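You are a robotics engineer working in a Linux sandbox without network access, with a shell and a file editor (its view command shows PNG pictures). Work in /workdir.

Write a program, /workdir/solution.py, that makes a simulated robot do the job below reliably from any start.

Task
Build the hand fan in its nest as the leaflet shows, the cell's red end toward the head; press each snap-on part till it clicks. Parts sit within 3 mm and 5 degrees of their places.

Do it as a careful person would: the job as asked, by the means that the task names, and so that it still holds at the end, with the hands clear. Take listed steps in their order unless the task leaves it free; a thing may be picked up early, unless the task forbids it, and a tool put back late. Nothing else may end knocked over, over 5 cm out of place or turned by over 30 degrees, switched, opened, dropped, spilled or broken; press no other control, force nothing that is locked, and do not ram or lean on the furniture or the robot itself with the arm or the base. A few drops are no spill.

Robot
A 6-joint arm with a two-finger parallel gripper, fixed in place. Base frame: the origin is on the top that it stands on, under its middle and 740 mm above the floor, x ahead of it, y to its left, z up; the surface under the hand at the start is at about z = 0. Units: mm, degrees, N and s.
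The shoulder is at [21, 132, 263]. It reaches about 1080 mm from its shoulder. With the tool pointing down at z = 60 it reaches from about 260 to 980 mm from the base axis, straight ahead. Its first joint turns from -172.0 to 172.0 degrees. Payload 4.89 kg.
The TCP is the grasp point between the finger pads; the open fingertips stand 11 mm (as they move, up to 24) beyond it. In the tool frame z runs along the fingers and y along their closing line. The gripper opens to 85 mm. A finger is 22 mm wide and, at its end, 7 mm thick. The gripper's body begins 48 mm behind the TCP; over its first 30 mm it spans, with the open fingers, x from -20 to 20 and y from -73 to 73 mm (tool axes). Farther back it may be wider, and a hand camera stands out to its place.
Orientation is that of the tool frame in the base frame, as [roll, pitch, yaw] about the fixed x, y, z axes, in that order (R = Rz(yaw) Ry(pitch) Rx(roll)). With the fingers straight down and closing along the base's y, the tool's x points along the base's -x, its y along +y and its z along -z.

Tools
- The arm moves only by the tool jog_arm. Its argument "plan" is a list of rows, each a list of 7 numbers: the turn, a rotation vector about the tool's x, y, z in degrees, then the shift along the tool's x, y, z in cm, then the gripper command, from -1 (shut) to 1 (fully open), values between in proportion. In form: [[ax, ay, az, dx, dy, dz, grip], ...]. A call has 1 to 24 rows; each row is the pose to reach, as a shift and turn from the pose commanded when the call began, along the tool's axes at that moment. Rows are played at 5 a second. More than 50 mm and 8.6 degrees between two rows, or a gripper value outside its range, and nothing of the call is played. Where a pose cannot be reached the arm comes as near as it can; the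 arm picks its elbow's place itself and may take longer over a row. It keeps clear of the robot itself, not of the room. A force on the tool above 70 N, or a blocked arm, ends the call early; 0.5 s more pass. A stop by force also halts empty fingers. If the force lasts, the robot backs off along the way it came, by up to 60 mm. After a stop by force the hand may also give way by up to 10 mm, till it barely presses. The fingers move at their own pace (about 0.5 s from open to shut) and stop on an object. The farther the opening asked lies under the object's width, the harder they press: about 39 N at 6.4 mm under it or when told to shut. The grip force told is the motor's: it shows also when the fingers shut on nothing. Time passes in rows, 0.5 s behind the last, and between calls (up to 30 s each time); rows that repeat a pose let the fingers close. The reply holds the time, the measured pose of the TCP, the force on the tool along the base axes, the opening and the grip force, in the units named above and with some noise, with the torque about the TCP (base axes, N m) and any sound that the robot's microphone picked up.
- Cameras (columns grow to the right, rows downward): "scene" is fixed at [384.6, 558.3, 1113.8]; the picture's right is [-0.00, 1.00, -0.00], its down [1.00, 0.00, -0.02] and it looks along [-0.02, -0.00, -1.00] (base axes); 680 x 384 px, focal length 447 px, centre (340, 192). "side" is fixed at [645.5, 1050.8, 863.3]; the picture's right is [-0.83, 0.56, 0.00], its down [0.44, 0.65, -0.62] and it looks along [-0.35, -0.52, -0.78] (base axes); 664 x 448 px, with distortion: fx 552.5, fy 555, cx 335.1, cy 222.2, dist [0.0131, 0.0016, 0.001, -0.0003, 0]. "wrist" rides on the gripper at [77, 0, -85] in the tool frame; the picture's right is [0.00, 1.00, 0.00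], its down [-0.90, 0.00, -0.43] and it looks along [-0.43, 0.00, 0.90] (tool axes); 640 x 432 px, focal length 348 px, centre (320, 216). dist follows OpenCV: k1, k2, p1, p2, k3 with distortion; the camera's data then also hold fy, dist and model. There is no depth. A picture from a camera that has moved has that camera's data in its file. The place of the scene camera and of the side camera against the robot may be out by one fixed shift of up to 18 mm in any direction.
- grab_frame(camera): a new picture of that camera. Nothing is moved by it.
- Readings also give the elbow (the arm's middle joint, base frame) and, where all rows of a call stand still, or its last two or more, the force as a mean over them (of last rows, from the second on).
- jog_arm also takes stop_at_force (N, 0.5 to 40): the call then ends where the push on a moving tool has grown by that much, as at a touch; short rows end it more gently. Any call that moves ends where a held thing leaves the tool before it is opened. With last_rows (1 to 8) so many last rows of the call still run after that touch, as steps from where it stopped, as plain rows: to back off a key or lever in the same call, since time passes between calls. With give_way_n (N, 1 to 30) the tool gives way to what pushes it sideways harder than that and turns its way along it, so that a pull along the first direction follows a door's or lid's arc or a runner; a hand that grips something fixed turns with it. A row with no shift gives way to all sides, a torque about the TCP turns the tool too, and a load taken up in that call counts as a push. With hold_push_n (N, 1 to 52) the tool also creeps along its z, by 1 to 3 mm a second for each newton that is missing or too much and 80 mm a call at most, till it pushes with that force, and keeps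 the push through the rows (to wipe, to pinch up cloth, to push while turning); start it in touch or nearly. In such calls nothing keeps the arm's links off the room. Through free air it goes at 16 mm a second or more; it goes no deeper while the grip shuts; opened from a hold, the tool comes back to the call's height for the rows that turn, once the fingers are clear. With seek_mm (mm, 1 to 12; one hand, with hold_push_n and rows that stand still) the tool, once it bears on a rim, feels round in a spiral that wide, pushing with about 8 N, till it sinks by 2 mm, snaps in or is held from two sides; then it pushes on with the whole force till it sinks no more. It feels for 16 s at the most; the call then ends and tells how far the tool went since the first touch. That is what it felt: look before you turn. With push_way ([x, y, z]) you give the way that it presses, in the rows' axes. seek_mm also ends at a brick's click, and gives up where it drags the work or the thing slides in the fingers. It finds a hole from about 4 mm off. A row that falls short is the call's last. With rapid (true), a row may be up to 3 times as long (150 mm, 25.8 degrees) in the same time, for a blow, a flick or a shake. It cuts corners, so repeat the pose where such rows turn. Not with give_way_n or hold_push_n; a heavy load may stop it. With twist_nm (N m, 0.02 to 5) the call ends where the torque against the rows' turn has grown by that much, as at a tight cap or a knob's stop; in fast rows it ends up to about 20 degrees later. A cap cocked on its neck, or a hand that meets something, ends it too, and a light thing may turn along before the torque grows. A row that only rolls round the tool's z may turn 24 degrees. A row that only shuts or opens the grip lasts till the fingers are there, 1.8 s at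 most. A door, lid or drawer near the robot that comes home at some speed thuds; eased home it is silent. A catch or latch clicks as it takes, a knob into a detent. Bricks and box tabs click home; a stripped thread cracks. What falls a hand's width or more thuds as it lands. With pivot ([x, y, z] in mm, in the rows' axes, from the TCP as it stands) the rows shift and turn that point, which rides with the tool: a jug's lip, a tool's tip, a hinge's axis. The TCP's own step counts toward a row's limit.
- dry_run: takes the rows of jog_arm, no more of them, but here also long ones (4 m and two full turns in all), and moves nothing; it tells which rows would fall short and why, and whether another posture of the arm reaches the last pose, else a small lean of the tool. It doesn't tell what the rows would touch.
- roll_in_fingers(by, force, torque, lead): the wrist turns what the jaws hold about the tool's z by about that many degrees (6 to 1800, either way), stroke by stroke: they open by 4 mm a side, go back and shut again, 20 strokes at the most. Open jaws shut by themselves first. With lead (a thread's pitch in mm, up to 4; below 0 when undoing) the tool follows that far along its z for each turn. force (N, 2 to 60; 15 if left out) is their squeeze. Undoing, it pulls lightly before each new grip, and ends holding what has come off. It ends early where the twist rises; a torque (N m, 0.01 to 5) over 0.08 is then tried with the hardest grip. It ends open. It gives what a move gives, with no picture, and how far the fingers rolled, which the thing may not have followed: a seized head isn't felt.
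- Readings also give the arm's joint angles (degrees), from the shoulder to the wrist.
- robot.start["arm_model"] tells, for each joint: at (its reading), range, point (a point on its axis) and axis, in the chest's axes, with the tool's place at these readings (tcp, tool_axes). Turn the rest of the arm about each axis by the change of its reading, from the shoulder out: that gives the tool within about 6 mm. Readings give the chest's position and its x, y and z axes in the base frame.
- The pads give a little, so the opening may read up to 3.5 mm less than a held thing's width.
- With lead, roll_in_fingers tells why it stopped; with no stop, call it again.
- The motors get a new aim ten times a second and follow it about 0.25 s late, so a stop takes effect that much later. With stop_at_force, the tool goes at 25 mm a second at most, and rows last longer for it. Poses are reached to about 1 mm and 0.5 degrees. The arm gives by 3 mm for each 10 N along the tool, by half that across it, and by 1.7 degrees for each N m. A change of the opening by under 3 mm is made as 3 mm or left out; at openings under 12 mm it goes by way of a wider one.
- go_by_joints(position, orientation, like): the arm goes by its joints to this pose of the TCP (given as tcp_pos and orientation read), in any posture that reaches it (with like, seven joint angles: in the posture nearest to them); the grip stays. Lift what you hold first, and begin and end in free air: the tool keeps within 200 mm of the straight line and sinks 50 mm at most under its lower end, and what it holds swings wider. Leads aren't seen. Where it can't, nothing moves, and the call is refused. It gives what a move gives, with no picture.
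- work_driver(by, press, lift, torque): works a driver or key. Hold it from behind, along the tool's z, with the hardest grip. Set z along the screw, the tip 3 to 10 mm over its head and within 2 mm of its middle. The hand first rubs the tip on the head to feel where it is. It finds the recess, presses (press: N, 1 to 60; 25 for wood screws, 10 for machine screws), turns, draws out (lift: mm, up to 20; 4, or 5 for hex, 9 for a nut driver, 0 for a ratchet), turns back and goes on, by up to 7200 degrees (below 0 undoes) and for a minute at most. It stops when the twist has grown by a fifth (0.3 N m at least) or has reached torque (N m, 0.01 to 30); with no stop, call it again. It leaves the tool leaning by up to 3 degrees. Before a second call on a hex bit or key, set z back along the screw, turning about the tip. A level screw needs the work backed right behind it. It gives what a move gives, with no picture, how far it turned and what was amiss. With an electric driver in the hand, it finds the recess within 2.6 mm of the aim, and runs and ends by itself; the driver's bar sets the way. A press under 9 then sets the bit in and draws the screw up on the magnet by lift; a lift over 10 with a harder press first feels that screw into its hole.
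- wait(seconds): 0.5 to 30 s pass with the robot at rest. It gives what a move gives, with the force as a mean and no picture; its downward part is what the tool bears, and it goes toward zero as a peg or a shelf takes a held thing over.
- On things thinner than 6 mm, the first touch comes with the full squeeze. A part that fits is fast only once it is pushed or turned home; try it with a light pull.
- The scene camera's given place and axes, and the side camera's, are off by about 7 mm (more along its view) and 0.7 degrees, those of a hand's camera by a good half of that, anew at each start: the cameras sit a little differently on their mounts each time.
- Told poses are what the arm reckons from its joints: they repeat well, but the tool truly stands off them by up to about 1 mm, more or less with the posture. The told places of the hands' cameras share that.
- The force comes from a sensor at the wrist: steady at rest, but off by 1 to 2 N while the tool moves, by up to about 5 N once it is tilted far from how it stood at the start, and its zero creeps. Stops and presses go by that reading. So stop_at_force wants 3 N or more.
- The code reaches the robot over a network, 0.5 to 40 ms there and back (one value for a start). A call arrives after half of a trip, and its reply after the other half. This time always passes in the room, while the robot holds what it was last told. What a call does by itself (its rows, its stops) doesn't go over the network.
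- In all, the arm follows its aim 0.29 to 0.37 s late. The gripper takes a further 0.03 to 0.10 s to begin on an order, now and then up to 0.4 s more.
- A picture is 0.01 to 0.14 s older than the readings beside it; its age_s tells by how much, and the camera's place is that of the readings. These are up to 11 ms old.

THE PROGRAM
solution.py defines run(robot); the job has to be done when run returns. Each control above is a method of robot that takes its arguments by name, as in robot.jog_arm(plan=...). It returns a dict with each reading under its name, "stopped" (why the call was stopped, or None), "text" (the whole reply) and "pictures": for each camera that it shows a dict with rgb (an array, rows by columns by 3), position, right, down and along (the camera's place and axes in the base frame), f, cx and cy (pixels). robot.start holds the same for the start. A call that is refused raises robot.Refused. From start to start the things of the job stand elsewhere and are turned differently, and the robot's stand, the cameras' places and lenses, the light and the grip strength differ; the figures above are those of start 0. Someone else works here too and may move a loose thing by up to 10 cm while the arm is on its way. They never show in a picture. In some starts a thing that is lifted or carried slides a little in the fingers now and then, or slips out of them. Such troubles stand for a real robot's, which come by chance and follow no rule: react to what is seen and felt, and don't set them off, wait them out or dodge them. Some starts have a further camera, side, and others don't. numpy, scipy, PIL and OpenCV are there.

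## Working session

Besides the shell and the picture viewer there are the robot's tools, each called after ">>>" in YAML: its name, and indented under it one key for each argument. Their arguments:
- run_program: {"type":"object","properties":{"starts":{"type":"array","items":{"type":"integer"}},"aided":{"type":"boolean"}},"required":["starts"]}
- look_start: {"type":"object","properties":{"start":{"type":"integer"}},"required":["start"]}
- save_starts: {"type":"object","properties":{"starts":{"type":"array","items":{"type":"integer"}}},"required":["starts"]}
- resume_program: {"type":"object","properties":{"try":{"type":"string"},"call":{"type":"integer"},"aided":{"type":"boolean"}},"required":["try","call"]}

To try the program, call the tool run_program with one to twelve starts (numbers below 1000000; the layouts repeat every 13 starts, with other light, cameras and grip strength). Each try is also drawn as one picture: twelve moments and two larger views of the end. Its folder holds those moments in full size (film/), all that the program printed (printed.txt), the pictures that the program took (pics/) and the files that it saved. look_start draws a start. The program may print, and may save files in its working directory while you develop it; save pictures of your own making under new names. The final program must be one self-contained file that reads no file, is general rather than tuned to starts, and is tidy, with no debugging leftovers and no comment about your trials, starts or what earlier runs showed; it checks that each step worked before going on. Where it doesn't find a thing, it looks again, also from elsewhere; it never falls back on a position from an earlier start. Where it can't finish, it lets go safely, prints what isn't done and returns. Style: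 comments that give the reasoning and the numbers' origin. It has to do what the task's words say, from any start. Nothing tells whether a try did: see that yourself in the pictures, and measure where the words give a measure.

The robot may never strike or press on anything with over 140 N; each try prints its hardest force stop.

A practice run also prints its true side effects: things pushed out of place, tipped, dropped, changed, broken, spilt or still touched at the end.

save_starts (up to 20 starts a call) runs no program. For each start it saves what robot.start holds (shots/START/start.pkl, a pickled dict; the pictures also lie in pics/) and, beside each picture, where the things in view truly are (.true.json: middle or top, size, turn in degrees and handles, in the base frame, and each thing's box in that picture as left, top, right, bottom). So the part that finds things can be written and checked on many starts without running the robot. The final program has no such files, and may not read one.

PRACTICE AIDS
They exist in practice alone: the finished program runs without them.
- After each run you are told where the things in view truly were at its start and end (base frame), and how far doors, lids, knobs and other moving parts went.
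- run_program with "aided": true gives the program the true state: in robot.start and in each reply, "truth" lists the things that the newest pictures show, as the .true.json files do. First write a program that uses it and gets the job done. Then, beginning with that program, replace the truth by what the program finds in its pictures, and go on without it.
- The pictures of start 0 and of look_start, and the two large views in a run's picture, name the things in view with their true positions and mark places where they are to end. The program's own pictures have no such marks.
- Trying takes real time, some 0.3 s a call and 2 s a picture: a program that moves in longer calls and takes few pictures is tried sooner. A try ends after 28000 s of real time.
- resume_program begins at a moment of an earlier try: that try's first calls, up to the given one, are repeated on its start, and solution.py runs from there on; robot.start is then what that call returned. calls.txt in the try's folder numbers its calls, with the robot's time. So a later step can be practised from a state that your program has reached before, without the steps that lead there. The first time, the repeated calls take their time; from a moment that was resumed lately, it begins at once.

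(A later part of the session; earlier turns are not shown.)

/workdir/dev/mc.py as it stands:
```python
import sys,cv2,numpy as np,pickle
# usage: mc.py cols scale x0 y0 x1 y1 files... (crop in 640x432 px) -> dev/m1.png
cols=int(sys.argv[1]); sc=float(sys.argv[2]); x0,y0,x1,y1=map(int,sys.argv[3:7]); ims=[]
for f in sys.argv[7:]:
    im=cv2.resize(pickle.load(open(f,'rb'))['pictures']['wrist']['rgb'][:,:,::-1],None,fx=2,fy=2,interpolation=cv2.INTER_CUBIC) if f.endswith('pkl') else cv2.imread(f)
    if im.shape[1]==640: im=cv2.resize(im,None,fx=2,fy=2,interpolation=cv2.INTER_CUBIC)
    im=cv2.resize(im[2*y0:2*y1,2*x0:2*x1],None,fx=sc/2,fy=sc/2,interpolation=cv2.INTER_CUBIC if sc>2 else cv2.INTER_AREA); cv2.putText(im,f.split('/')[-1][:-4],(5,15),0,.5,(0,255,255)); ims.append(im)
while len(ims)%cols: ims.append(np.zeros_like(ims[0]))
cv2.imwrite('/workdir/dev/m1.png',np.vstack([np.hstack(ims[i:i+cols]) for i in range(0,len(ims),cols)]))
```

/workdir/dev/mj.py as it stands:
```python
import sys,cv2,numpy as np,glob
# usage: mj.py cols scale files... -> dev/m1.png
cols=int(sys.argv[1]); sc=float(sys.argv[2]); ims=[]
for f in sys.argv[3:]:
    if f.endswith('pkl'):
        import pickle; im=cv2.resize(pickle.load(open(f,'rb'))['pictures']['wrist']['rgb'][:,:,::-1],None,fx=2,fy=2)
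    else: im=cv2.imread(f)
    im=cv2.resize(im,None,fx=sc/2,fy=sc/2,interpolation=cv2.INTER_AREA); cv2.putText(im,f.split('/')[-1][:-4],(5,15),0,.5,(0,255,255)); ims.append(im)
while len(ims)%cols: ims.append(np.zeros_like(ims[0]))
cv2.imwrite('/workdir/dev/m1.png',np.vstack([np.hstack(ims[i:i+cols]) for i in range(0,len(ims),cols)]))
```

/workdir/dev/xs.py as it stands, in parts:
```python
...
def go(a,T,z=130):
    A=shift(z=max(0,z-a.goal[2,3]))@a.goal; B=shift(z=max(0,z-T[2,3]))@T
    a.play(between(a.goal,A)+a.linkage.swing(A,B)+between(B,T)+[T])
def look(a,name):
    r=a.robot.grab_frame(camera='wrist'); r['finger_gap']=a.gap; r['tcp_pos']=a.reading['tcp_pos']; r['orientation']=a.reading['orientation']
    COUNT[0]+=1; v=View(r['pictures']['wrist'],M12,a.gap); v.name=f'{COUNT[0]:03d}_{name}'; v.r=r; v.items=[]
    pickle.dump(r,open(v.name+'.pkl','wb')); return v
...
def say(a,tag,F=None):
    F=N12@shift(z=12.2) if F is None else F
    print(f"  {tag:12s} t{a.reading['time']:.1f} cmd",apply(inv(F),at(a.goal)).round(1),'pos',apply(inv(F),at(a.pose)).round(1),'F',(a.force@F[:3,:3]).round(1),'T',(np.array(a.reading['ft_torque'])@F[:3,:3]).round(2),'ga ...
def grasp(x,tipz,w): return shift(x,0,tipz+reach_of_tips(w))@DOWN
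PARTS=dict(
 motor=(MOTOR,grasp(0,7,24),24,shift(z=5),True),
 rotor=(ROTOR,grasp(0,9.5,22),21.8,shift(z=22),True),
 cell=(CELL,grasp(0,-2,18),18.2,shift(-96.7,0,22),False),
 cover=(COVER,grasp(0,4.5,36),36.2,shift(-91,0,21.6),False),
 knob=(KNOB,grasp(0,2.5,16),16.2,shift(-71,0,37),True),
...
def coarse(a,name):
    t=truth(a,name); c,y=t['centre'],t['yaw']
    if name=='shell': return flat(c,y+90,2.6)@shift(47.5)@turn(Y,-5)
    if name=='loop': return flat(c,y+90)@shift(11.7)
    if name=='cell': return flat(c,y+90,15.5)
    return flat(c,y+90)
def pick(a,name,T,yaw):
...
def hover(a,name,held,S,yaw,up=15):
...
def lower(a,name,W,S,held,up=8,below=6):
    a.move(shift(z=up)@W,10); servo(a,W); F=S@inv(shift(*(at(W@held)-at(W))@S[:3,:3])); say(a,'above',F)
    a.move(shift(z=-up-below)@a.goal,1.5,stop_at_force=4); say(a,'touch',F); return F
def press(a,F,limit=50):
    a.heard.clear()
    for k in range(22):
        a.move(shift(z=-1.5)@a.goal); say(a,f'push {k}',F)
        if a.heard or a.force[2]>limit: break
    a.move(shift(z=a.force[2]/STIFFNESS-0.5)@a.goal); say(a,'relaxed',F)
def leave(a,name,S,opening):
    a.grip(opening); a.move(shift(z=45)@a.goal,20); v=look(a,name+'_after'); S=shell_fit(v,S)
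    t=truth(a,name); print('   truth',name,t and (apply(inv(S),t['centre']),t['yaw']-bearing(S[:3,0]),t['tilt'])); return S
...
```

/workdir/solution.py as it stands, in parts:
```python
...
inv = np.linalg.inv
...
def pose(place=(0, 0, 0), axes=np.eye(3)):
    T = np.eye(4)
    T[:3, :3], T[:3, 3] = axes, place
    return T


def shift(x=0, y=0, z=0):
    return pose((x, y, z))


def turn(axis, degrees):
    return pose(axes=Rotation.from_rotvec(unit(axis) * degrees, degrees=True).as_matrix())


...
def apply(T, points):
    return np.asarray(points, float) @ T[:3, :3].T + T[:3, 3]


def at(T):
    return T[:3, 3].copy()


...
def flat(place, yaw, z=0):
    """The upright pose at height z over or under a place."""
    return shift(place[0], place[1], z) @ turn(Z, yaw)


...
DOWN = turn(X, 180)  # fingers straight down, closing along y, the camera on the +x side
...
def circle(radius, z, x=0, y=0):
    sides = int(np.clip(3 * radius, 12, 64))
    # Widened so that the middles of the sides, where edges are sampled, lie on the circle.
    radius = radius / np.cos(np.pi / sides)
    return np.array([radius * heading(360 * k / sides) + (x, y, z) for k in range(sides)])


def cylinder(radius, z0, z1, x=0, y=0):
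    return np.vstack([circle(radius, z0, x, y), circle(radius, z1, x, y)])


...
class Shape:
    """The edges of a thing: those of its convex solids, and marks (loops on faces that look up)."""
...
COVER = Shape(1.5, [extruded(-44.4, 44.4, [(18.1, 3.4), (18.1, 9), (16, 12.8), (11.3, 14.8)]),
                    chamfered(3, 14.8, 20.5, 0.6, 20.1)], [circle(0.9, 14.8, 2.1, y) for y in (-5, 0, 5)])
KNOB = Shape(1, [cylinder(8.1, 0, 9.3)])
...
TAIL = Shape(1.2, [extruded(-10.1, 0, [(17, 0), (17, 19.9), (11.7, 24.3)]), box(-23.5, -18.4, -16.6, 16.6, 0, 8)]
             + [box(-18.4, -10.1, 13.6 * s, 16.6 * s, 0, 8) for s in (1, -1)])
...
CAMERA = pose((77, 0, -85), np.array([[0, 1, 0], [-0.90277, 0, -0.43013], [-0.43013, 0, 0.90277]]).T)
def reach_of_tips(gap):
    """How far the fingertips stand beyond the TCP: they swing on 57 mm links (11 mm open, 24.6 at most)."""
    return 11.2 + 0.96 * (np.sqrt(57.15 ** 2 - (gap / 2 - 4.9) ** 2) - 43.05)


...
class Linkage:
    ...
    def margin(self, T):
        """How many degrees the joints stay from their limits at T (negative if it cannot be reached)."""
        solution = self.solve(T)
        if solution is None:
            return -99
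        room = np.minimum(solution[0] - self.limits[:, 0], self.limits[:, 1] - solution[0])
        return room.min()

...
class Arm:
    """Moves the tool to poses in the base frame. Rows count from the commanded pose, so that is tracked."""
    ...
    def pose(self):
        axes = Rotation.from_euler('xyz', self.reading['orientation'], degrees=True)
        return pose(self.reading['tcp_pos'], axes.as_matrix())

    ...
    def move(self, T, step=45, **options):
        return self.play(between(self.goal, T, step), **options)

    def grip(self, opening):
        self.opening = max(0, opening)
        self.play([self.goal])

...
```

View /workdir/dev/m1.png

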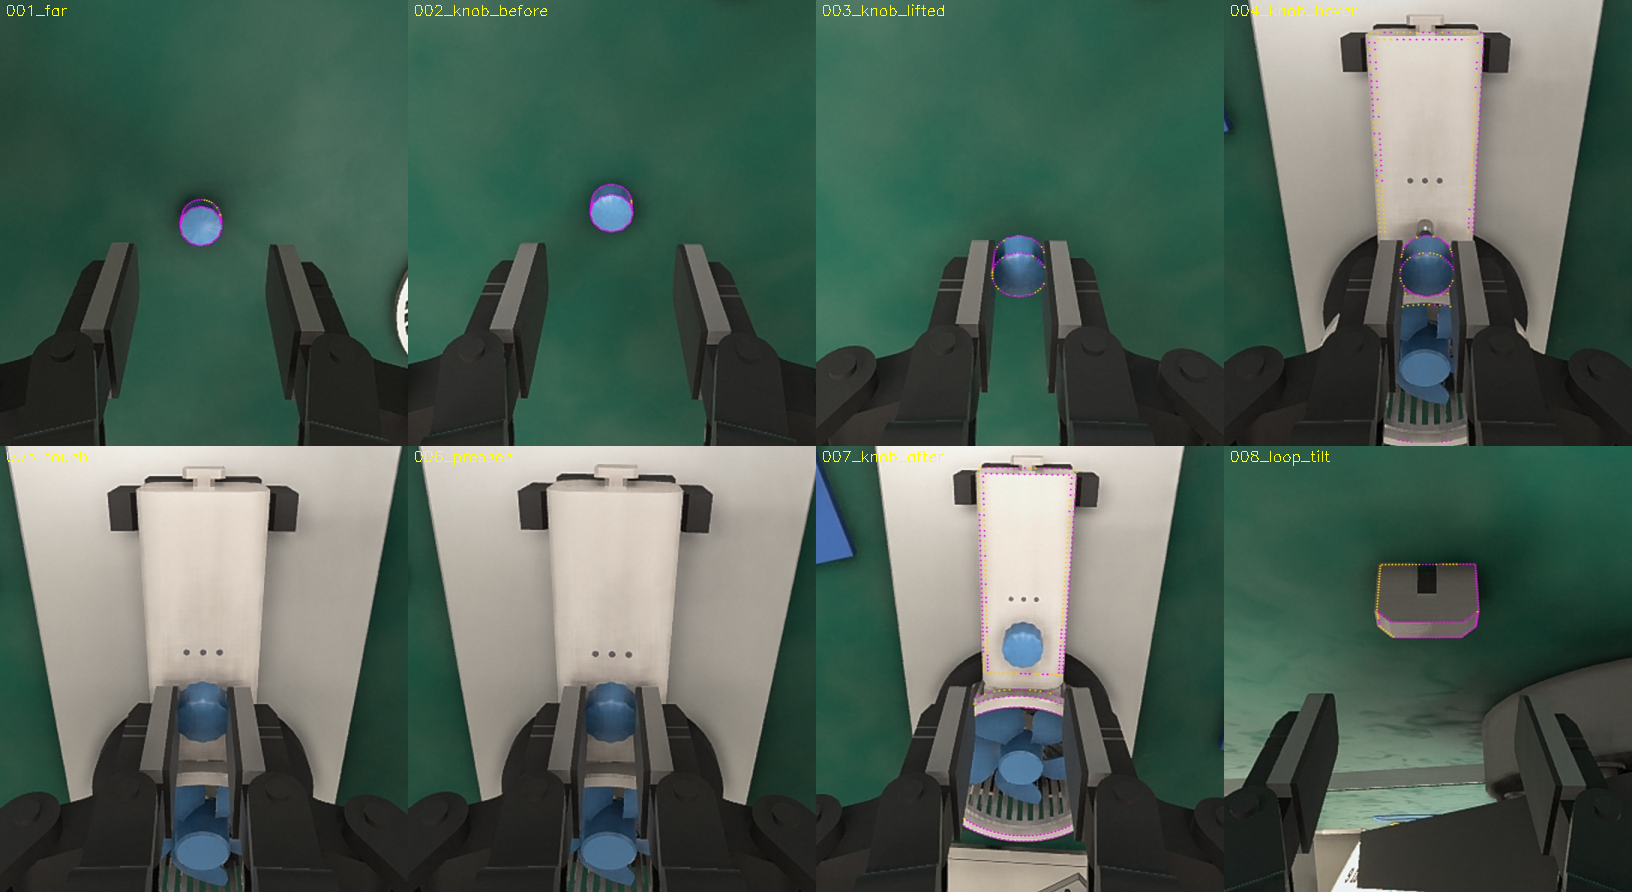

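```bash
cd /workdir
cat >> dev/xs.py <<'E'
RIM=Shape(2,[np.vstack([circle(46.1,42.6),circle(46,37.4)])],[circle(40.9,43.4)],[cylinder(44,14,41.9)])
def joined(*items):
    s=Shape.__new__(Shape); S=[];s.solids=[];C=[]
    for sh,T in items:
        m=sh.samples.copy(); m[:,:3]=apply(T,m[:,:3])
        for k in (3,6,9): m[:,k:k+3]=m[:,k:k+3]@T[:3,:3].T
        S.append(m); s.solids+=[p@inv(T) for p in sh.solids]; C.append(apply(T,sh.corners))
    s.samples=np.vstack(S); s.corners=np.vstack(C); return s
COVERED=joined((RIM,shift()),(COVER,shift(-91,0,22.3)),(KNOB,shift(-71,0,36)))
E
cat > dev/e16.py <<'E'
def run(robot):
    global SHELL
    SHELL=COVERED
    a=Arm(robot); a.opening=24; S=N12@shift(z=12.2); name='loop'
    G=shift(z=-20)@a.goal; D=shift(380,-280,0)@turn(Z,-40)@shift(-G[0,3],-G[1,3])@G
    go(a,shift(z=4)@D,55); a.move(shift(z=-2)@D,2,stop_at_force=3); a.grip(54); a.move(shift(z=50)@a.goal)
    PARTS[name]=(TAIL,grasp(-12,4,34),34,shift(-135.6,0,11),False)
    held=pick(a,name,coarse(a,name),180)
    W,S,held=hover(a,name,held,S,180,32)
    F=lower(a,name,W,S,held,16); look(a,'touch')
    press(a,F,40); look(a,'pressed'); S=leave(a,name,S,48)
E
cat src/[a-e]_*.py dev/xs.py dev/e16.py > solution.py
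```

```text
(no output)
```

>>> resume_program:
  try: "runs/020_start12"
  call: 262
  aided: true

```text
start 12: the program ran to its end; ended at 365 s after 50 calls; force stops 0; side effects: none; picture: runs/021_start12/film.png
truly, at the start (base frame, mm): rear shell middle [378.0, -368.0, 18.0], turned -74.0 degrees; circuit board middle [753.0, -229.0, 3.0], turned 160.0 degrees; fan motor middle [405.0, 45.0, 12.0], turned 123.0 degrees; small rotor middle [254.0, 110.0, 8.0], turned 128.0 degrees; battery cell middle [657.0, -352.0, 15.0], turned -32.0 degrees; handle cover middle [573.0, -470.0, 10.0], turned -18.0 degrees; speed knob middle [878.0, -423.0, 5.0], turned -33.0 degrees; tail loop middle [207.0, -65.0, 12.0], turned -151.0 degrees; front guard middle [787.0, -516.0, 6.0], turned -164.0 degrees; hub cap middle [497.0, -528.0, 5.0], turned -147.0 degrees; hand fan leaflet middle [796.0, -23.0, 133.0], turned -47.0 degrees; shell rest middle [446.0, -91.0, 8.0], turned -45.0 degrees
truly, at the end (base frame, mm): rear shell middle [589.0, -189.0, 33.0], turned -45.0 degrees; small rotor middle [622.0, -156.0, 41.0], turned 173.0 degrees; handle cover middle [558.0, -220.0, 45.0], turned -45.0 degrees; speed knob middle [572.0, -205.0, 54.0], turned 12.0 degrees; tail loop middle [519.0, -259.0, 35.0], turned -45.0 degrees; front guard middle [787.0, -516.0, 6.0], turned -164.0 degrees; hub cap middle [497.0, -528.0, 5.0], turned -147.0 degrees; cell holder middle [638.0, -341.0, 7.0], turned -32.0 degrees; shell rest middle [446.0, -91.0, 8.0], turned -45.0 degrees; hand fan leaflet middle [796.0, -23.0, 133.0], turned -47.0 degrees
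6.3   -0.2   26.3] pos [-135.9   -0.    26.6] F [-0.4 -0.4  0.8] T [ 0.05 -0.05  0.05] gap 34.4 52.8 
  push 6       t348.1 cmd [-136.3   -0.2   24.8] pos [-136.2   -0.    24.4] F [-0.6 -0.3  1.6] T [ 0.03 -0.01  0.04] gap 34.4 52.2 
  push 7       t348.9 cmd [-136.3   -0.2   23.3] pos [-136.2   -0.    23.3] F [-0.4 -0.4  1.1] T [ 0.06 -0.01  0.03] gap 34.4 53.1 
  push 8       t349.8 cmd [-136.3   -0.2   21.8] pos [-136.1   -0.5   22.2] F [-1.1 -0.4  3.3] T [-0.02 -0.12  0.03] gap 34.4 53.1 
  push 9       t350.6 cmd [-136.3   -0.2   20.3] pos [-136.1   -0.2   19.7] F [-0.6 -0.6  1.2] T [ 0.09 -0.05  0.03] gap 34.4 52.9 
  push 10      t351.5 cmd [-136.3   -0.2   18.8] pos [-136.1   -0.2   19.1] F [-0.4 -0.1  1.2] T [ 0.02 -0.04  0.04] gap 34.4 53.2 
  push 11      t352.3 cmd [-136.3   -0.2   17.3] pos [-136.4   -0.2   17.1] F [-0.4 -0.6  1. ] T [ 0.06 -0.04  0.03] gap 34.4 52.3 
  push 12      t353.2 cmd [-136.3   -0.2   15.8] pos [-136.1   -0.2   16. ] F [-0.6 -0.3  1.2] T [ 0.04 -0.04  0.04] gap 34.4 53.0 
  push 13      t354.0 cmd [-136.3   -0.2   14.3] pos [-136.1   -0.1   14.1] F [-0.5 -0.5  0.5] T [ 0.05 -0.05  0.05] gap 34.4 53.4 
  push 14      t354.9 cmd [-136.3   -0.2   12.8] pos [-136.1   -0.    13. ] F [-0.5 -0.2  1.2] T [-0.01 -0.08  0.04] gap 34.4 52.6 
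  push 15      t355.7 cmd [-136.1   -0.3   11.7] pos [-135.9   -0.3   12.2] F [-0.8 -0.2  3.7] T [ 0.06 -0.08  0.05] gap 34.4 53.4 
  push 16      t356.6 cmd [-136.1   -0.3   10.2] pos [-135.9   -0.7   12. ] F [-0.7 -0.4  6.2] T [ 0.09 -0.08  0.05] gap 34.4 52.9 
  push 17      t357.4 cmd [-136.1   -0.3    8.7] pos [-135.9   -1.    11.7] F [-0.7  0.7  8.7] T [ 0.11 -0.08  0.06] gap 34.4 52.7 
  push 18      t358.3 cmd [-136.1   -0.3    7.2] pos [-136.    -1.4   11.6] F [-1.   2.8 14.5] T [ 0.13 -0.16  0.08] gap 34.4 53.0 
  push 19      t359.1 cmd [-136.1   -0.3    5.7] pos [-136.1   -1.4   11.5] F [ 0.2  1.3 16.1] T [ 0.13 -0.22  0.06] gap 34.4 53.1 
  push 20      t360.0 cmd [-136.1   -0.3    4.2] pos [-136.2   -1.6   11.4] F [ 0.4  2.  19. ] T [ 0.17 -0.25  0.08] gap 34.4 52.8 
  push 21      t360.8 cmd [-136.1   -0.3    2.7] pos [-136.3   -1.4   10.3] F [-2.4  3.2 22.2] T [ 0.13 -0.29  0.09] gap 34.4 53.0 snap
  relaxed      t361.7 cmd [-136.1   -0.3    8.9] pos [-136.4   -1.4   10.5] F [ 0.6 -0.7  6.6] T [ 0.04 -0.06  0.03] gap 34.4 52.7 
   shell in nest [-0.43  0.47 12.12  0.24  0.2   0.33] sup 0.83
   truth loop (array([-147.02,   -0.86,   22.37]), np.float64(-90.19776416428974), 0)
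```

```bash
cd /workdir/runs/021_start12; head -16 printed.txt; ls; python3 ../../dev/mc.py 3 1.5 150 60 490 432 00[123]*.jpg 00[45]*.pkl 006*.jpg; tail -4 calls.txt
```

```text
loop on table [ 380.01 -278.21    0.19] yaw -100.9 tilt [0. 0.] sup 0.73
  at grasp     t329.6 cmd [-12.    0.   27.5] pos [-12.1   0.1  27.6] F [ 0.9 -0.3  1.6] T [0.02 0.11 0.01] gap 56.8 0.0 
  closed       t330.6 cmd [-12.    0.   27.5] pos [-12.2   0.1  27.6] F [ 0.4 -0.5  1.9] T [0.06 0.03 0.01] gap 34.4 53.2 
   in hand loop [ 0.72  0.01  0.27 -0.09  0.37  0.12] sup 0.56
   in hand loop [-0.02  0.03  0.05  0.03  0.46 -0.3 ] sup 0.75
   shell in nest [-0.44  0.15 12.81 -0.02 -0.04  0.09] sup 0.81
  above        t341.0 cmd [-137.3   -0.6   25. ] pos [-135.8   -0.9   35.9] F [ 2.6  6.4 30.6] T [ 0.28 -0.49  0.11] gap 34.4 52.9 
  touch        t342.1 cmd [-137.3   -0.6   34.6] pos [-135.7   -1.    34.6] F [-0.9  0.1  0.9] T [-0.01 -0.05  0.02] gap 34.4 53.2 
  push 0       t343.0 cmd [-137.2   -0.6   33.6] pos [-137.    -0.6   34.1] F [-0.7 -0.1  1.2] T [ 0.04 -0.06  0.03] gap 34.4 52.3 
  push 1       t343.8 cmd [-136.7   -0.4   32. ] pos [-136.2   -0.3   31.8] F [-0.2 -0.1  0.7] T [ 0.   -0.01  0.04] gap 34.4 52.6 
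  push 2       t344.7 cmd [-136.7   -0.4   30.5] pos [-136.8   -0.8   30.6] F [-0.7 -0.3  1.2] T [ 0.05 -0.06  0.03] gap 34.4 52.5 
  push 3       t345.5 cmd [-136.7   -0.4   29. ] pos [-136.1   -0.1   29.7] F [-0.5 -0.4  1.2] T [ 0.05 -0.04  0.03] gap 34.4 52.6 
  push 4       t346.4 cmd [-136.7   -0.4   27.5] pos [-136.1   -0.    27.7] F [-0.4 -0.8  1.3] T [ 0.11 -0.01  0.02] gap 34.4 53.1 
  push 5       t347.2 cmd [-136.3   -0.2   26.3] pos [-135.9   -0.    26.6] F [-0.4 -0.4  0.8] T [ 0.05 -0.05  0.05] gap 34.4 52.8 
  push 6       t348.1 cmd [-136.3   -0.2   24.8] pos [-136.2   -0.    24.4] F [-0.6 -0.3  1.6] T [ 0.03 -0.01  0.04] gap 34.4 52.2 
  push 7       t348.9 cmd [-136.3   -0.2   23.3] pos [-136.2   -0.    23.3] F [-0.4 -0.4  1.1] T [ 0.06 -0.01  0.03] gap 34.4 53.1 
001_loop_before.jpg
001_loop_before.pkl
002_loop_lifted.jpg
002_loop_lifted.pkl
003_loop_hover.jpg
003_loop_hover.pkl
004_touch.pkl
005_pressed.pkl
006_loop_after.jpg
006_loop_after.pkl
calls.txt
film
film.png
pics
printed.txt
solution.py
309 363.2 s jog_arm
310 364.4 s jog_arm
311 364.5 s grab_frame
312 364.6 s grab_frame
```

View /workdir/dev/m1.png

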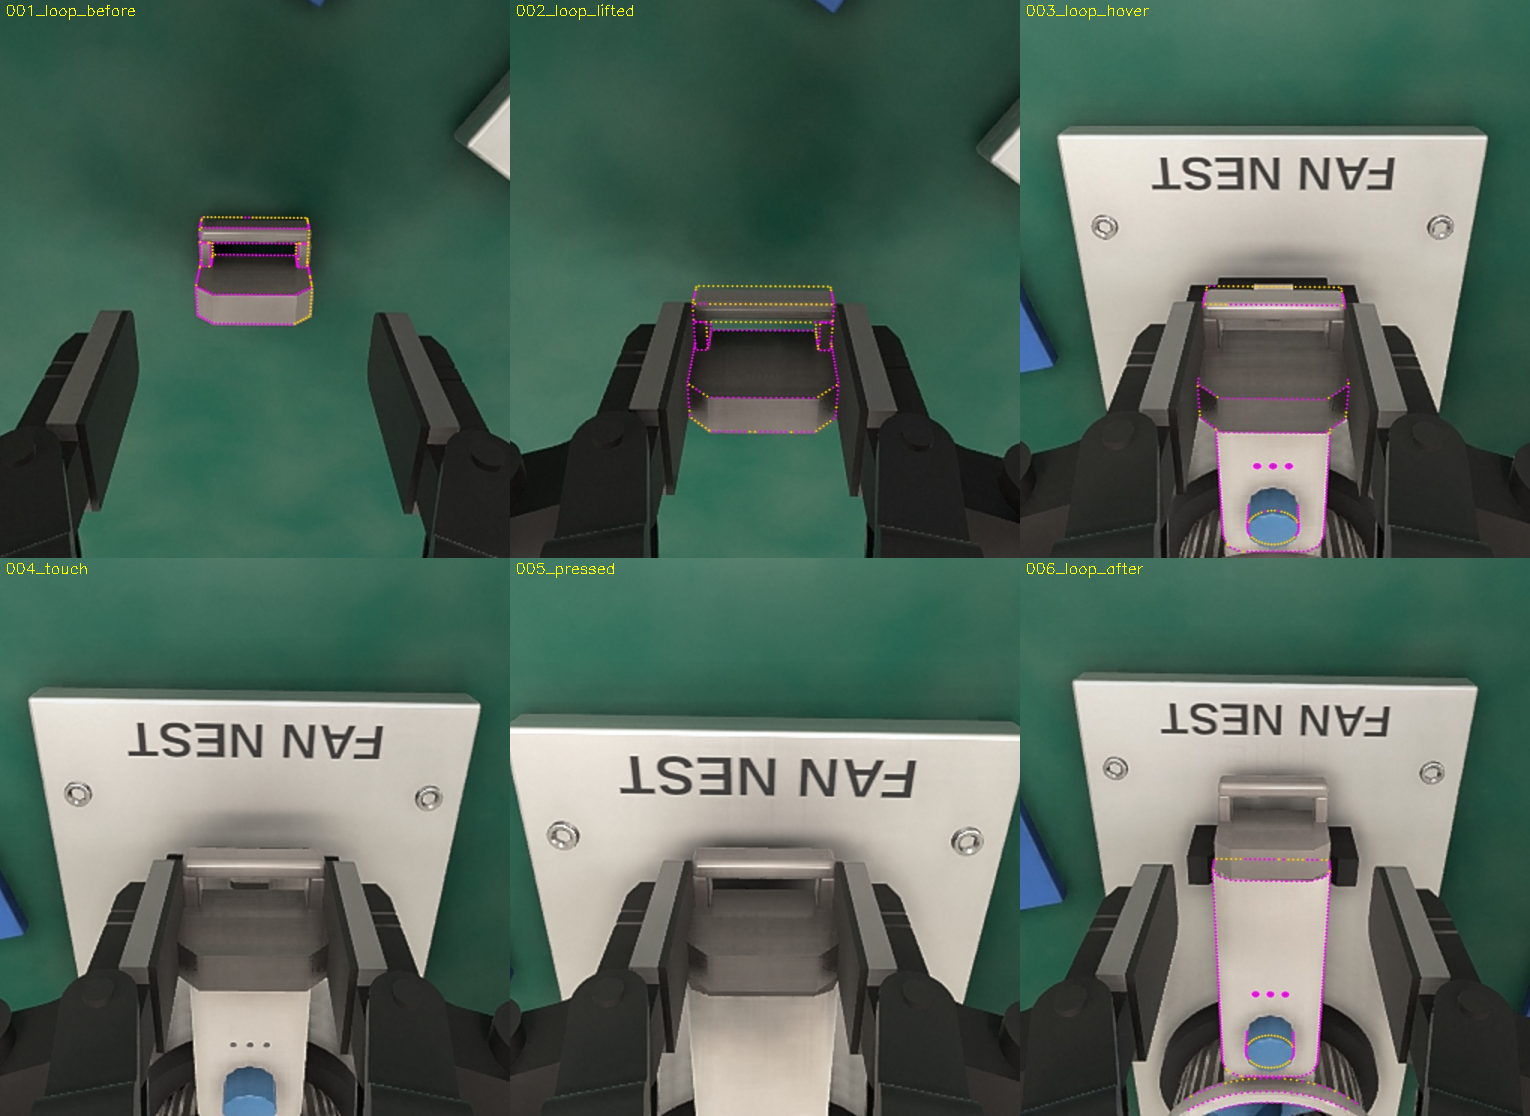

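```bash
cd /workdir
cat > dev/e17.py <<'E'
def run(robot):
    global SHELL
    SHELL=COVERED
    a=Arm(robot); a.opening=44; S=N12@shift(z=12.2); name='guard'
    T=coarse(a,name); print([ (y,round(a.linkage.margin(flat(at(T),y,70)@DOWN))) for y in range(0,360,45)])
    held=pick(a,name,T,-30)
    W,S,held=hover(a,name,held,S,180,18)
    F=lower(a,name,W,S,held,12); look(a,'touch')
    press(a,F,50); look(a,'pressed'); S=leave(a,name,S,36)
    name='cap'; held=pick(a,name,coarse(a,name),-130)
    W,S,held=hover(a,name,held,S,180,22)
    F=lower(a,name,W,S,held,14); look(a,'touch')
    press(a,F,50); look(a,'pressed'); S=leave(a,name,S,44)
E
cat src/[a-e]_*.py dev/xs.py dev/e17.py > solution.py
```

```text
(no output)
```

>>> resume_program:
  try: "runs/021_start12"
  call: 310
  aided: true

```text
start 12: the program ran to its end; ended at 431 s after 65 calls; force stops 0; side effects: none; picture: runs/022_start12/film.png
truly, at the start (base frame, mm): rear shell middle [378.0, -368.0, 18.0], turned -74.0 degrees; circuit board middle [753.0, -229.0, 3.0], turned 160.0 degrees; fan motor middle [405.0, 45.0, 12.0], turned 123.0 degrees; small rotor middle [254.0, 110.0, 8.0], turned 128.0 degrees; battery cell middle [657.0, -352.0, 15.0], turned -32.0 degrees; handle cover middle [573.0, -470.0, 10.0], turned -18.0 degrees; speed knob middle [878.0, -423.0, 5.0], turned -33.0 degrees; tail loop middle [207.0, -65.0, 12.0], turned -151.0 degrees; front guard middle [787.0, -516.0, 6.0], turned -164.0 degrees; hub cap middle [497.0, -528.0, 5.0], turned -147.0 degrees; hand fan leaflet middle [796.0, -23.0, 133.0], turned -47.0 degrees; shell rest middle [446.0, -91.0, 8.0], turned -45.0 degrees
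truly, at the end (base frame, mm): rear shell middle [589.0, -189.0, 33.0], turned -45.0 degrees; fan motor middle [622.0, -155.0, 29.0], turned 167.0 degrees; small rotor middle [622.0, -156.0, 41.0], turned 173.0 degrees; handle cover middle [558.0, -219.0, 45.0], turned -45.0 degrees; speed knob middle [572.0, -205.0, 54.0], turned 12.0 degrees; tail loop middle [518.0, -259.0, 35.0], turned -45.0 degrees; front guard middle [622.0, -155.0, 57.0], turned 91.0 degrees; hub cap middle [622.0, -155.0, 60.0], turned -152.0 degrees; hand fan leaflet middle [796.0, -23.0, 133.0], turned -47.0 degrees; cell holder middle [638.0, -341.0, 7.0], turned -32.0 degrees; shell rest middle [446.0, -91.0, 8.0], turned -45.0 degrees
  9.2 33.1] T [0.28 0.04 0.08] gap 24.1 53.2 
  push 9       t399.8 cmd [-0.7 -0.6 26.2] pos [-0.8 -0.8 38.8] F [-3.7  8.6 32.7] T [0.32 0.04 0.03] gap 24.1 52.3 snap
  relaxed      t400.6 cmd [-0.7 -0.5 35.5] pos [-0.8 -0.6 39. ] F [-2.   3.1 11.1] T [ 0.13 -0.04  0.05] gap 24.1 52.4 
   shell in nest [-0.34  0.12 12.46  0.09 -0.26 -0.16] sup 0.90
   truth guard (array([-0.45, -0.34, 44.54]), np.float64(46.288730373500194), 0)
cap on table [ 497.14 -526.84   -0.11] yaw -57.0 tilt [0. 0.] sup 0.99
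  at grasp     t409.0 cmd [ 0.   0.  26.2] pos [ 0.1 -0.2 25.5] F [-0.1 -0.7  1.3] T [ 0.05 -0.03  0.03] gap 54.0 0.1 
  closed       t410.1 cmd [ 0.   0.  26.2] pos [-0.  -0.1 25.6] F [-0.1 -0.6  1.5] T [ 0.03 -0.04  0.03] gap 31.9 52.6 
   in hand cap [-0.12  0.05  0.02  0.5   0.14 -0.02] sup 0.82
   in hand cap [ 0.02 -0.12 -0.07 -0.35 -0.13  0.02] sup 0.78
   shell in nest [-0.29  0.17 12.43  0.1  -0.16 -0.15] sup 0.90
  above        t418.3 cmd [-1.1 -0.6 53.3] pos [-1.2 -0.5 53.8] F [-1.2 -0.4  1.1] T [ 0.04 -0.13  0.05] gap 31.9 53.2 
  touch        t420.1 cmd [-1.1 -0.6 48.9] pos [-0.8 -0.5 48.9] F [ 0.5 -0.2  1.7] T [ 0.01 -0.02  0.04] gap 31.9 52.6 
  push 0       t420.9 cmd [-0.9 -0.6 48.1] pos [-0.7 -0.5 48.8] F [0.2 0.1 3.9] T [ 0.04 -0.04  0.04] gap 31.9 52.9 
  push 1       t421.8 cmd [-0.9 -0.6 46.6] pos [-0.4 -0.9 48.4] F [2.6 2.8 8.4] T [ 0.08 -0.13  0.04] gap 31.9 52.3 
  push 2       t422.6 cmd [-0.9 -0.6 45.1] pos [-0.5 -0.8 45.3] F [1.6 0.9 2.4] T [ 0.03 -0.16  0.03] gap 31.9 52.7 
  push 3       t423.5 cmd [-0.9 -0.6 43.6] pos [-0.5 -0.6 43.2] F [-0.2  0.4  1.6] T [-0.03 -0.13  0.03] gap 31.9 52.8 
  push 4       t424.3 cmd [-0.9 -0.6 42.1] pos [-0.5 -0.7 43. ] F [1.6 1.6 3.5] T [ 0.05 -0.16  0.02] gap 31.9 52.7 
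  push 5       t425.2 cmd [-0.9 -0.6 40.6] pos [ 0.  -0.8 42.6] F [0.4 1.3 8.1] T [ 0.12 -0.09  0.04] gap 31.9 52.9 
  push 6       t426.0 cmd [-0.9 -0.6 39.1] pos [ 0.2 -1.  42.5] F [ 1.4  3.6 11.3] T [ 0.13 -0.1   0.04] gap 31.9 52.3 
  push 7       t426.9 cmd [-0.9 -0.6 37.6] pos [ 0.  -0.8 42.5] F [ 2.1  2.3 13.5] T [ 0.13 -0.14  0.02] gap 31.9 52.9 
  push 8       t427.7 cmd [-0.9 -0.6 36.1] pos [-0.  -0.6 41.4] F [ 2.9  3.3 16.1] T [ 0.18 -0.07  0.03] gap 31.9 52.9 snap
  relaxed      t428.6 cmd [-0.9 -0.6 40.5] pos [ 0.  -0.7 41.5] F [2.1 2.4 6.5] T [ 0.12 -0.06  0.03] gap 31.9 52.5 
   shell in nest [-0.15  0.35 12.49  0.1  -0.26 -0.17] sup 0.91
   truth cap (array([-0.62, -0.55, 47.51]), np.float64(-196.70039851698996), 0)
```

```bash
cd /workdir/runs/022_start12; head -20 printed.txt; ls; python3 ../../dev/mc.py 4 1.15 150 40 490 432 00[123]*.jpg 006*.jpg 00[789]*.jpg 012*.jpg; tail -4 calls.txt
```

```text
[(0, 13), (45, 13), (90, 13), (135, 13), (180, 13), (225, 13), (270, 13), (315, -4)]
guard on table [ 786.62 -515.3     0.35] yaw -74.0 tilt [0. 0.] sup 0.81
  at grasp     t374.8 cmd [-0.   0.  29.8] pos [ 0.8 -0.2 30.2] F [ 0.1 -0.3  1.2] T [ 0.05 -0.    0.06] gap 47.6 0.1 
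  closed       t375.9 cmd [-0.   0.  29.8] pos [ 0.7 -0.2 30.2] F [ 0.3 -0.2  1.8] T [0.02 0.05 0.06] gap 24.1 52.8 
   in hand guard [ 0.29  0.21  0.21 -0.13  0.13  0.1 ] sup 0.80
   in hand guard [ 0.04  0.01  0.11  0.07 -0.02  0.02] sup 0.81
   shell in nest [-0.15  0.1  12.25  0.09 -0.05  0.12] sup 0.90
  above        t389.2 cmd [-0.6 -0.3 47.6] pos [-0.3 -0.8 47.3] F [-0.6 -0.5  1.3] T [ 0.06 -0.06  0.05] gap 24.1 52.8 
  touch        t391.3 cmd [-0.6 -0.3 40.5] pos [-0.8 -0.7 40.5] F [-1.1 -0.1  1.8] T [ 0.07 -0.06  0.04] gap 24.1 52.3 
  push 0       t392.2 cmd [-0.7 -0.5 39.7] pos [-0.8 -0.8 40.4] F [-0.9  0.4  3.6] T [ 0.03 -0.01  0.04] gap 24.1 53.1 
  push 1       t393.0 cmd [-0.7 -0.5 38.2] pos [-0.8 -0.8 40.3] F [-1.5  1.7  8.8] T [ 0.09 -0.01  0.04] gap 24.1 52.6 
  push 2       t393.9 cmd [-0.7 -0.5 36.7] pos [-0.8 -0.8 40.3] F [-1.6  2.5 11.5] T [0.13 0.01 0.04] gap 24.1 52.7 
  push 3       t394.7 cmd [-0.7 -0.5 35.2] pos [-0.8 -0.9 40.2] F [-2.4  3.7 16.2] T [ 0.18 -0.02  0.04] gap 24.1 53.0 
  push 4       t395.6 cmd [-0.7 -0.5 33.7] pos [-0.8 -0.9 40.2] F [-2.2  4.5 18.5] T [0.21 0.05 0.04] gap 24.1 53.1 
  push 5       t396.4 cmd [-0.7 -0.5 32.2] pos [-0.8 -0.9 40.1] F [-3.   5.9 23.4] T [0.24 0.01 0.05] gap 24.1 52.7 
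  push 6       t397.2 cmd [-0.7 -0.6 30.7] pos [-0.8 -1.  40.1] F [-3.4  6.5 25.8] T [ 0.29 -0.01  0.06] gap 24.1 52.4 
  push 7       t398.1 cmd [-0.7 -0.6 29.2] pos [-0.8 -1.  40. ] F [-4.1  8.1 30.9] T [ 0.31 -0.01  0.06] gap 24.1 53.2 
  push 8       t398.9 cmd [-0.7 -0.6 27.7] pos [-0.6 -0.8 39.7] F [-4.1  9.2 33.1] T [0.28 0.04 0.08] gap 24.1 53.2 
  push 9       t399.8 cmd [-0.7 -0.6 26.2] pos [-0.8 -0.8 38.8] F [-3.7  8.6 32.7] T [0.32 0.04 0.03] gap 24.1 52.3 snap
  relaxed      t400.6 cmd [-0.7 -0.5 35.5] pos [-0.8 -0.6 39. ] F [-2.   3.1 11.1] T [ 0.13 -0.04  0.05] gap 24.1 52.4 
001_guard_before.jpg
001_guard_before.pkl
002_guard_lifted.jpg
002_guard_lifted.pkl
003_guard_hover.jpg
003_guard_hover.pkl
004_touch.pkl
005_pressed.pkl
006_guard_after.jpg
006_guard_after.pkl
007_cap_before.jpg
007_cap_before.pkl
008_cap_lifted.jpg
008_cap_lifted.pkl
009_cap_hover.jpg
009_cap_hover.pkl
010_touch.pkl
011_pressed.pkl
012_cap_after.jpg
012_cap_after.pkl
calls.txt
film
film.png
pics
printed.txt
solution.py
372 430.1 s jog_arm
373 431.3 s jog_arm
374 431.4 s grab_frame
375 431.4 s grab_frame
```

View /workdir/dev/m1.png

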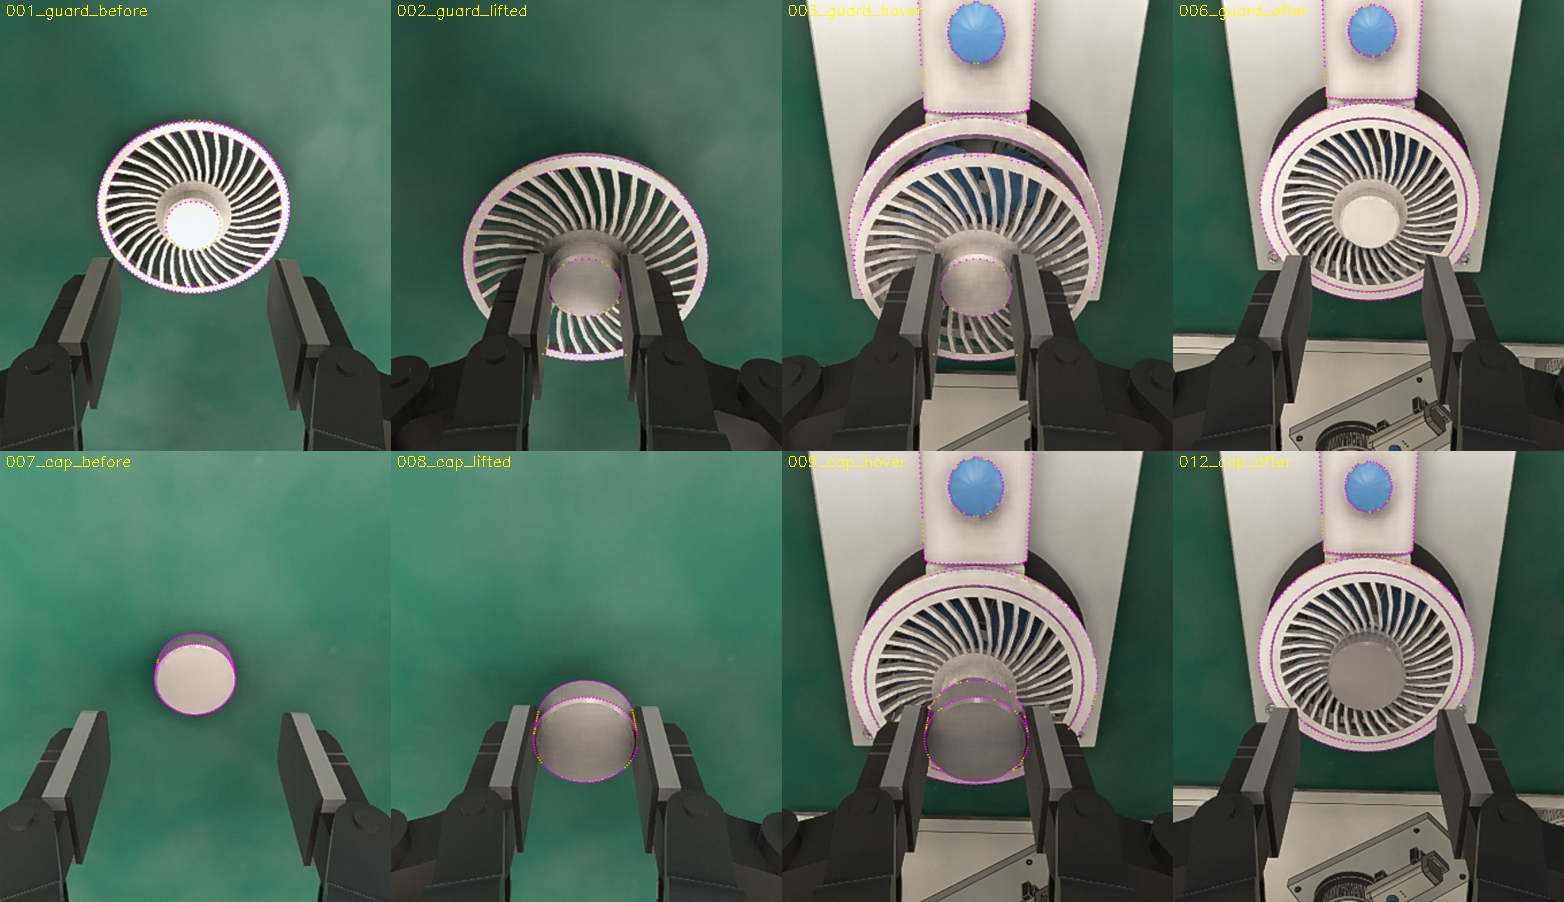

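View /workdir/runs/022_start12/film.png

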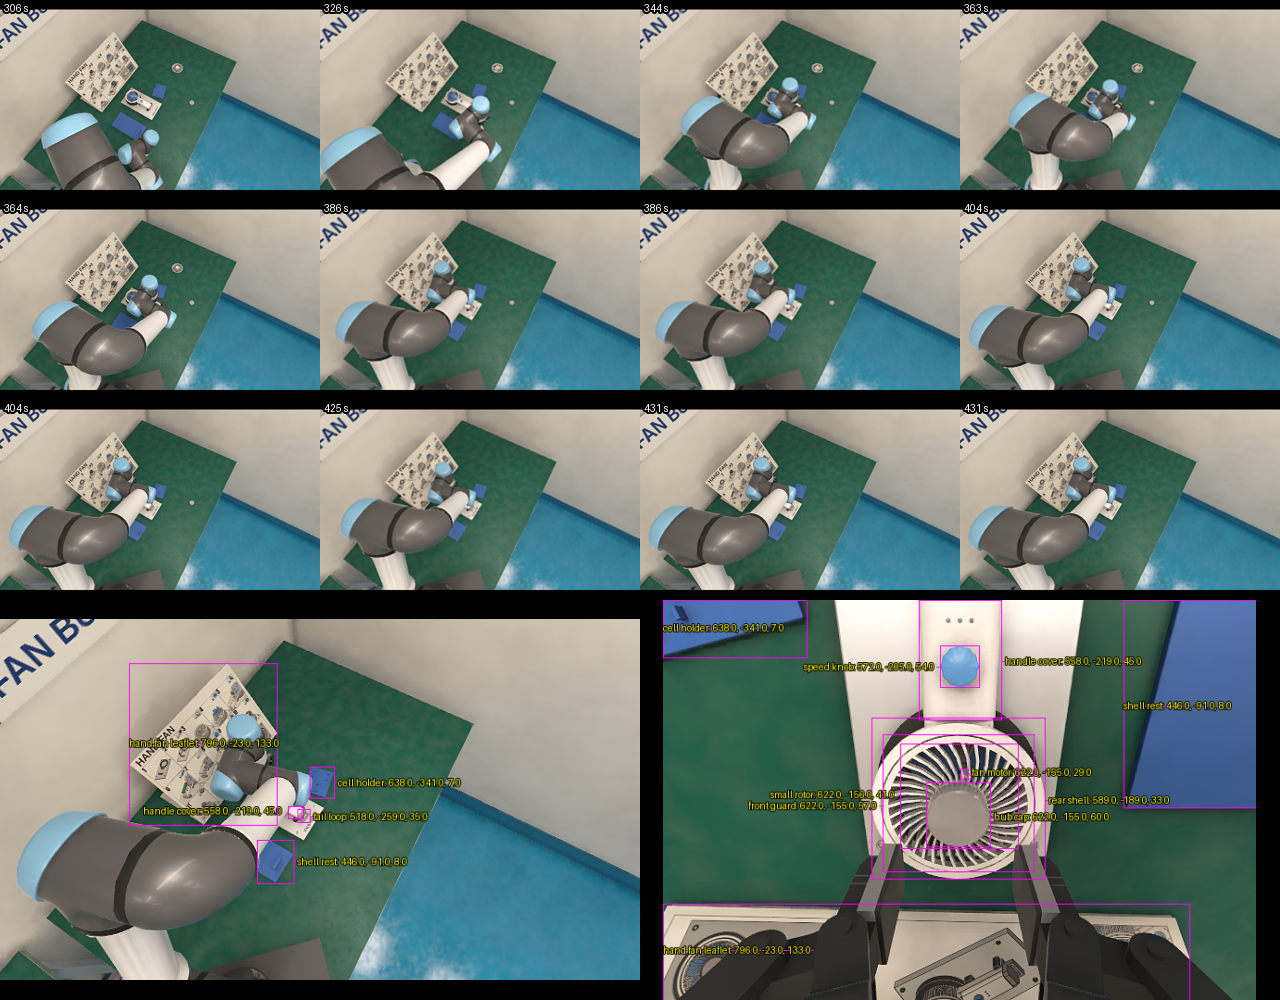

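```bash
cd /workdir
cat > dev/e18.py <<'E'
def run(robot):
    a=Arm(robot); S=N12@shift(z=12.2)
    a.grip(0); F=S@shift(z=reach_of_tips(0))
    a.move(S@shift(-58.5,0,42+reach_of_tips(0))@DOWN@turn(Z,180)); say(a,'over',F)
    a.move(shift(z=-20)@a.goal,1.5,stop_at_force=4); say(a,'touch',F)
    press(a,F,50); S=leave(a,'board',S,0)
    a.opening=85
    for y in (-110,0,110):
        R=turn(Z,180)@turn(Y,20)@DOWN
        R=turn(Y,-58)@DOWN@turn(Z,0)
        R=turn(Z,180)@turn(Y,15)@DOWN
        T=N12@pose(np.array([180,y-45,150])-apply(R@CAMERA,[0,-30,260]))@R
        print(a.linkage.margin(T),at(T))
        go(a,T,200); look(a,'leaflet')
E
cat src/[a-e]_*.py dev/xs.py dev/e18.py > solution.py; ls runs/00[234]*/pics | head -40
```

```text
runs/002_start2/pics:
000_scene.json
000_scene.png
000_side.json
000_side.png
000_wrist.json
000_wrist.png
006_wrist.json
006_wrist.png
008_wrist.json
008_wrist.png
010_wrist.json
010_wrist.png
013_wrist.json
013_wrist.png
015_wrist.json
015_wrist.png
017_wrist.json
017_wrist.png
020_wrist.json
020_wrist.png
022_wrist.json
022_wrist.png
024_wrist.json
024_wrist.png
027_wrist.json
027_wrist.png

runs/003_start2/pics:
000_scene.json
000_scene.png
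000_side.json
000_side.png
000_wrist.json
000_wrist.png
006_wrist.json
006_wrist.png
008_wrist.json
008_wrist.png
010_wrist.json
```

```bash
cd /workdir && python3 - <<'E'
s=open('dev/e18.py').read(); open('dev/e18.py','w').write(s[:s.index('    a.opening=85')])
E
cat src/[a-e]_*.py dev/xs.py dev/e18.py > solution.py; python3 dev/mj.py 4 0.7 runs/004_start2/pics/*wrist.png; ls dev/*.png
```

```text
dev/m1.png
dev/m2.png
dev/m3.png
dev/t.png
```

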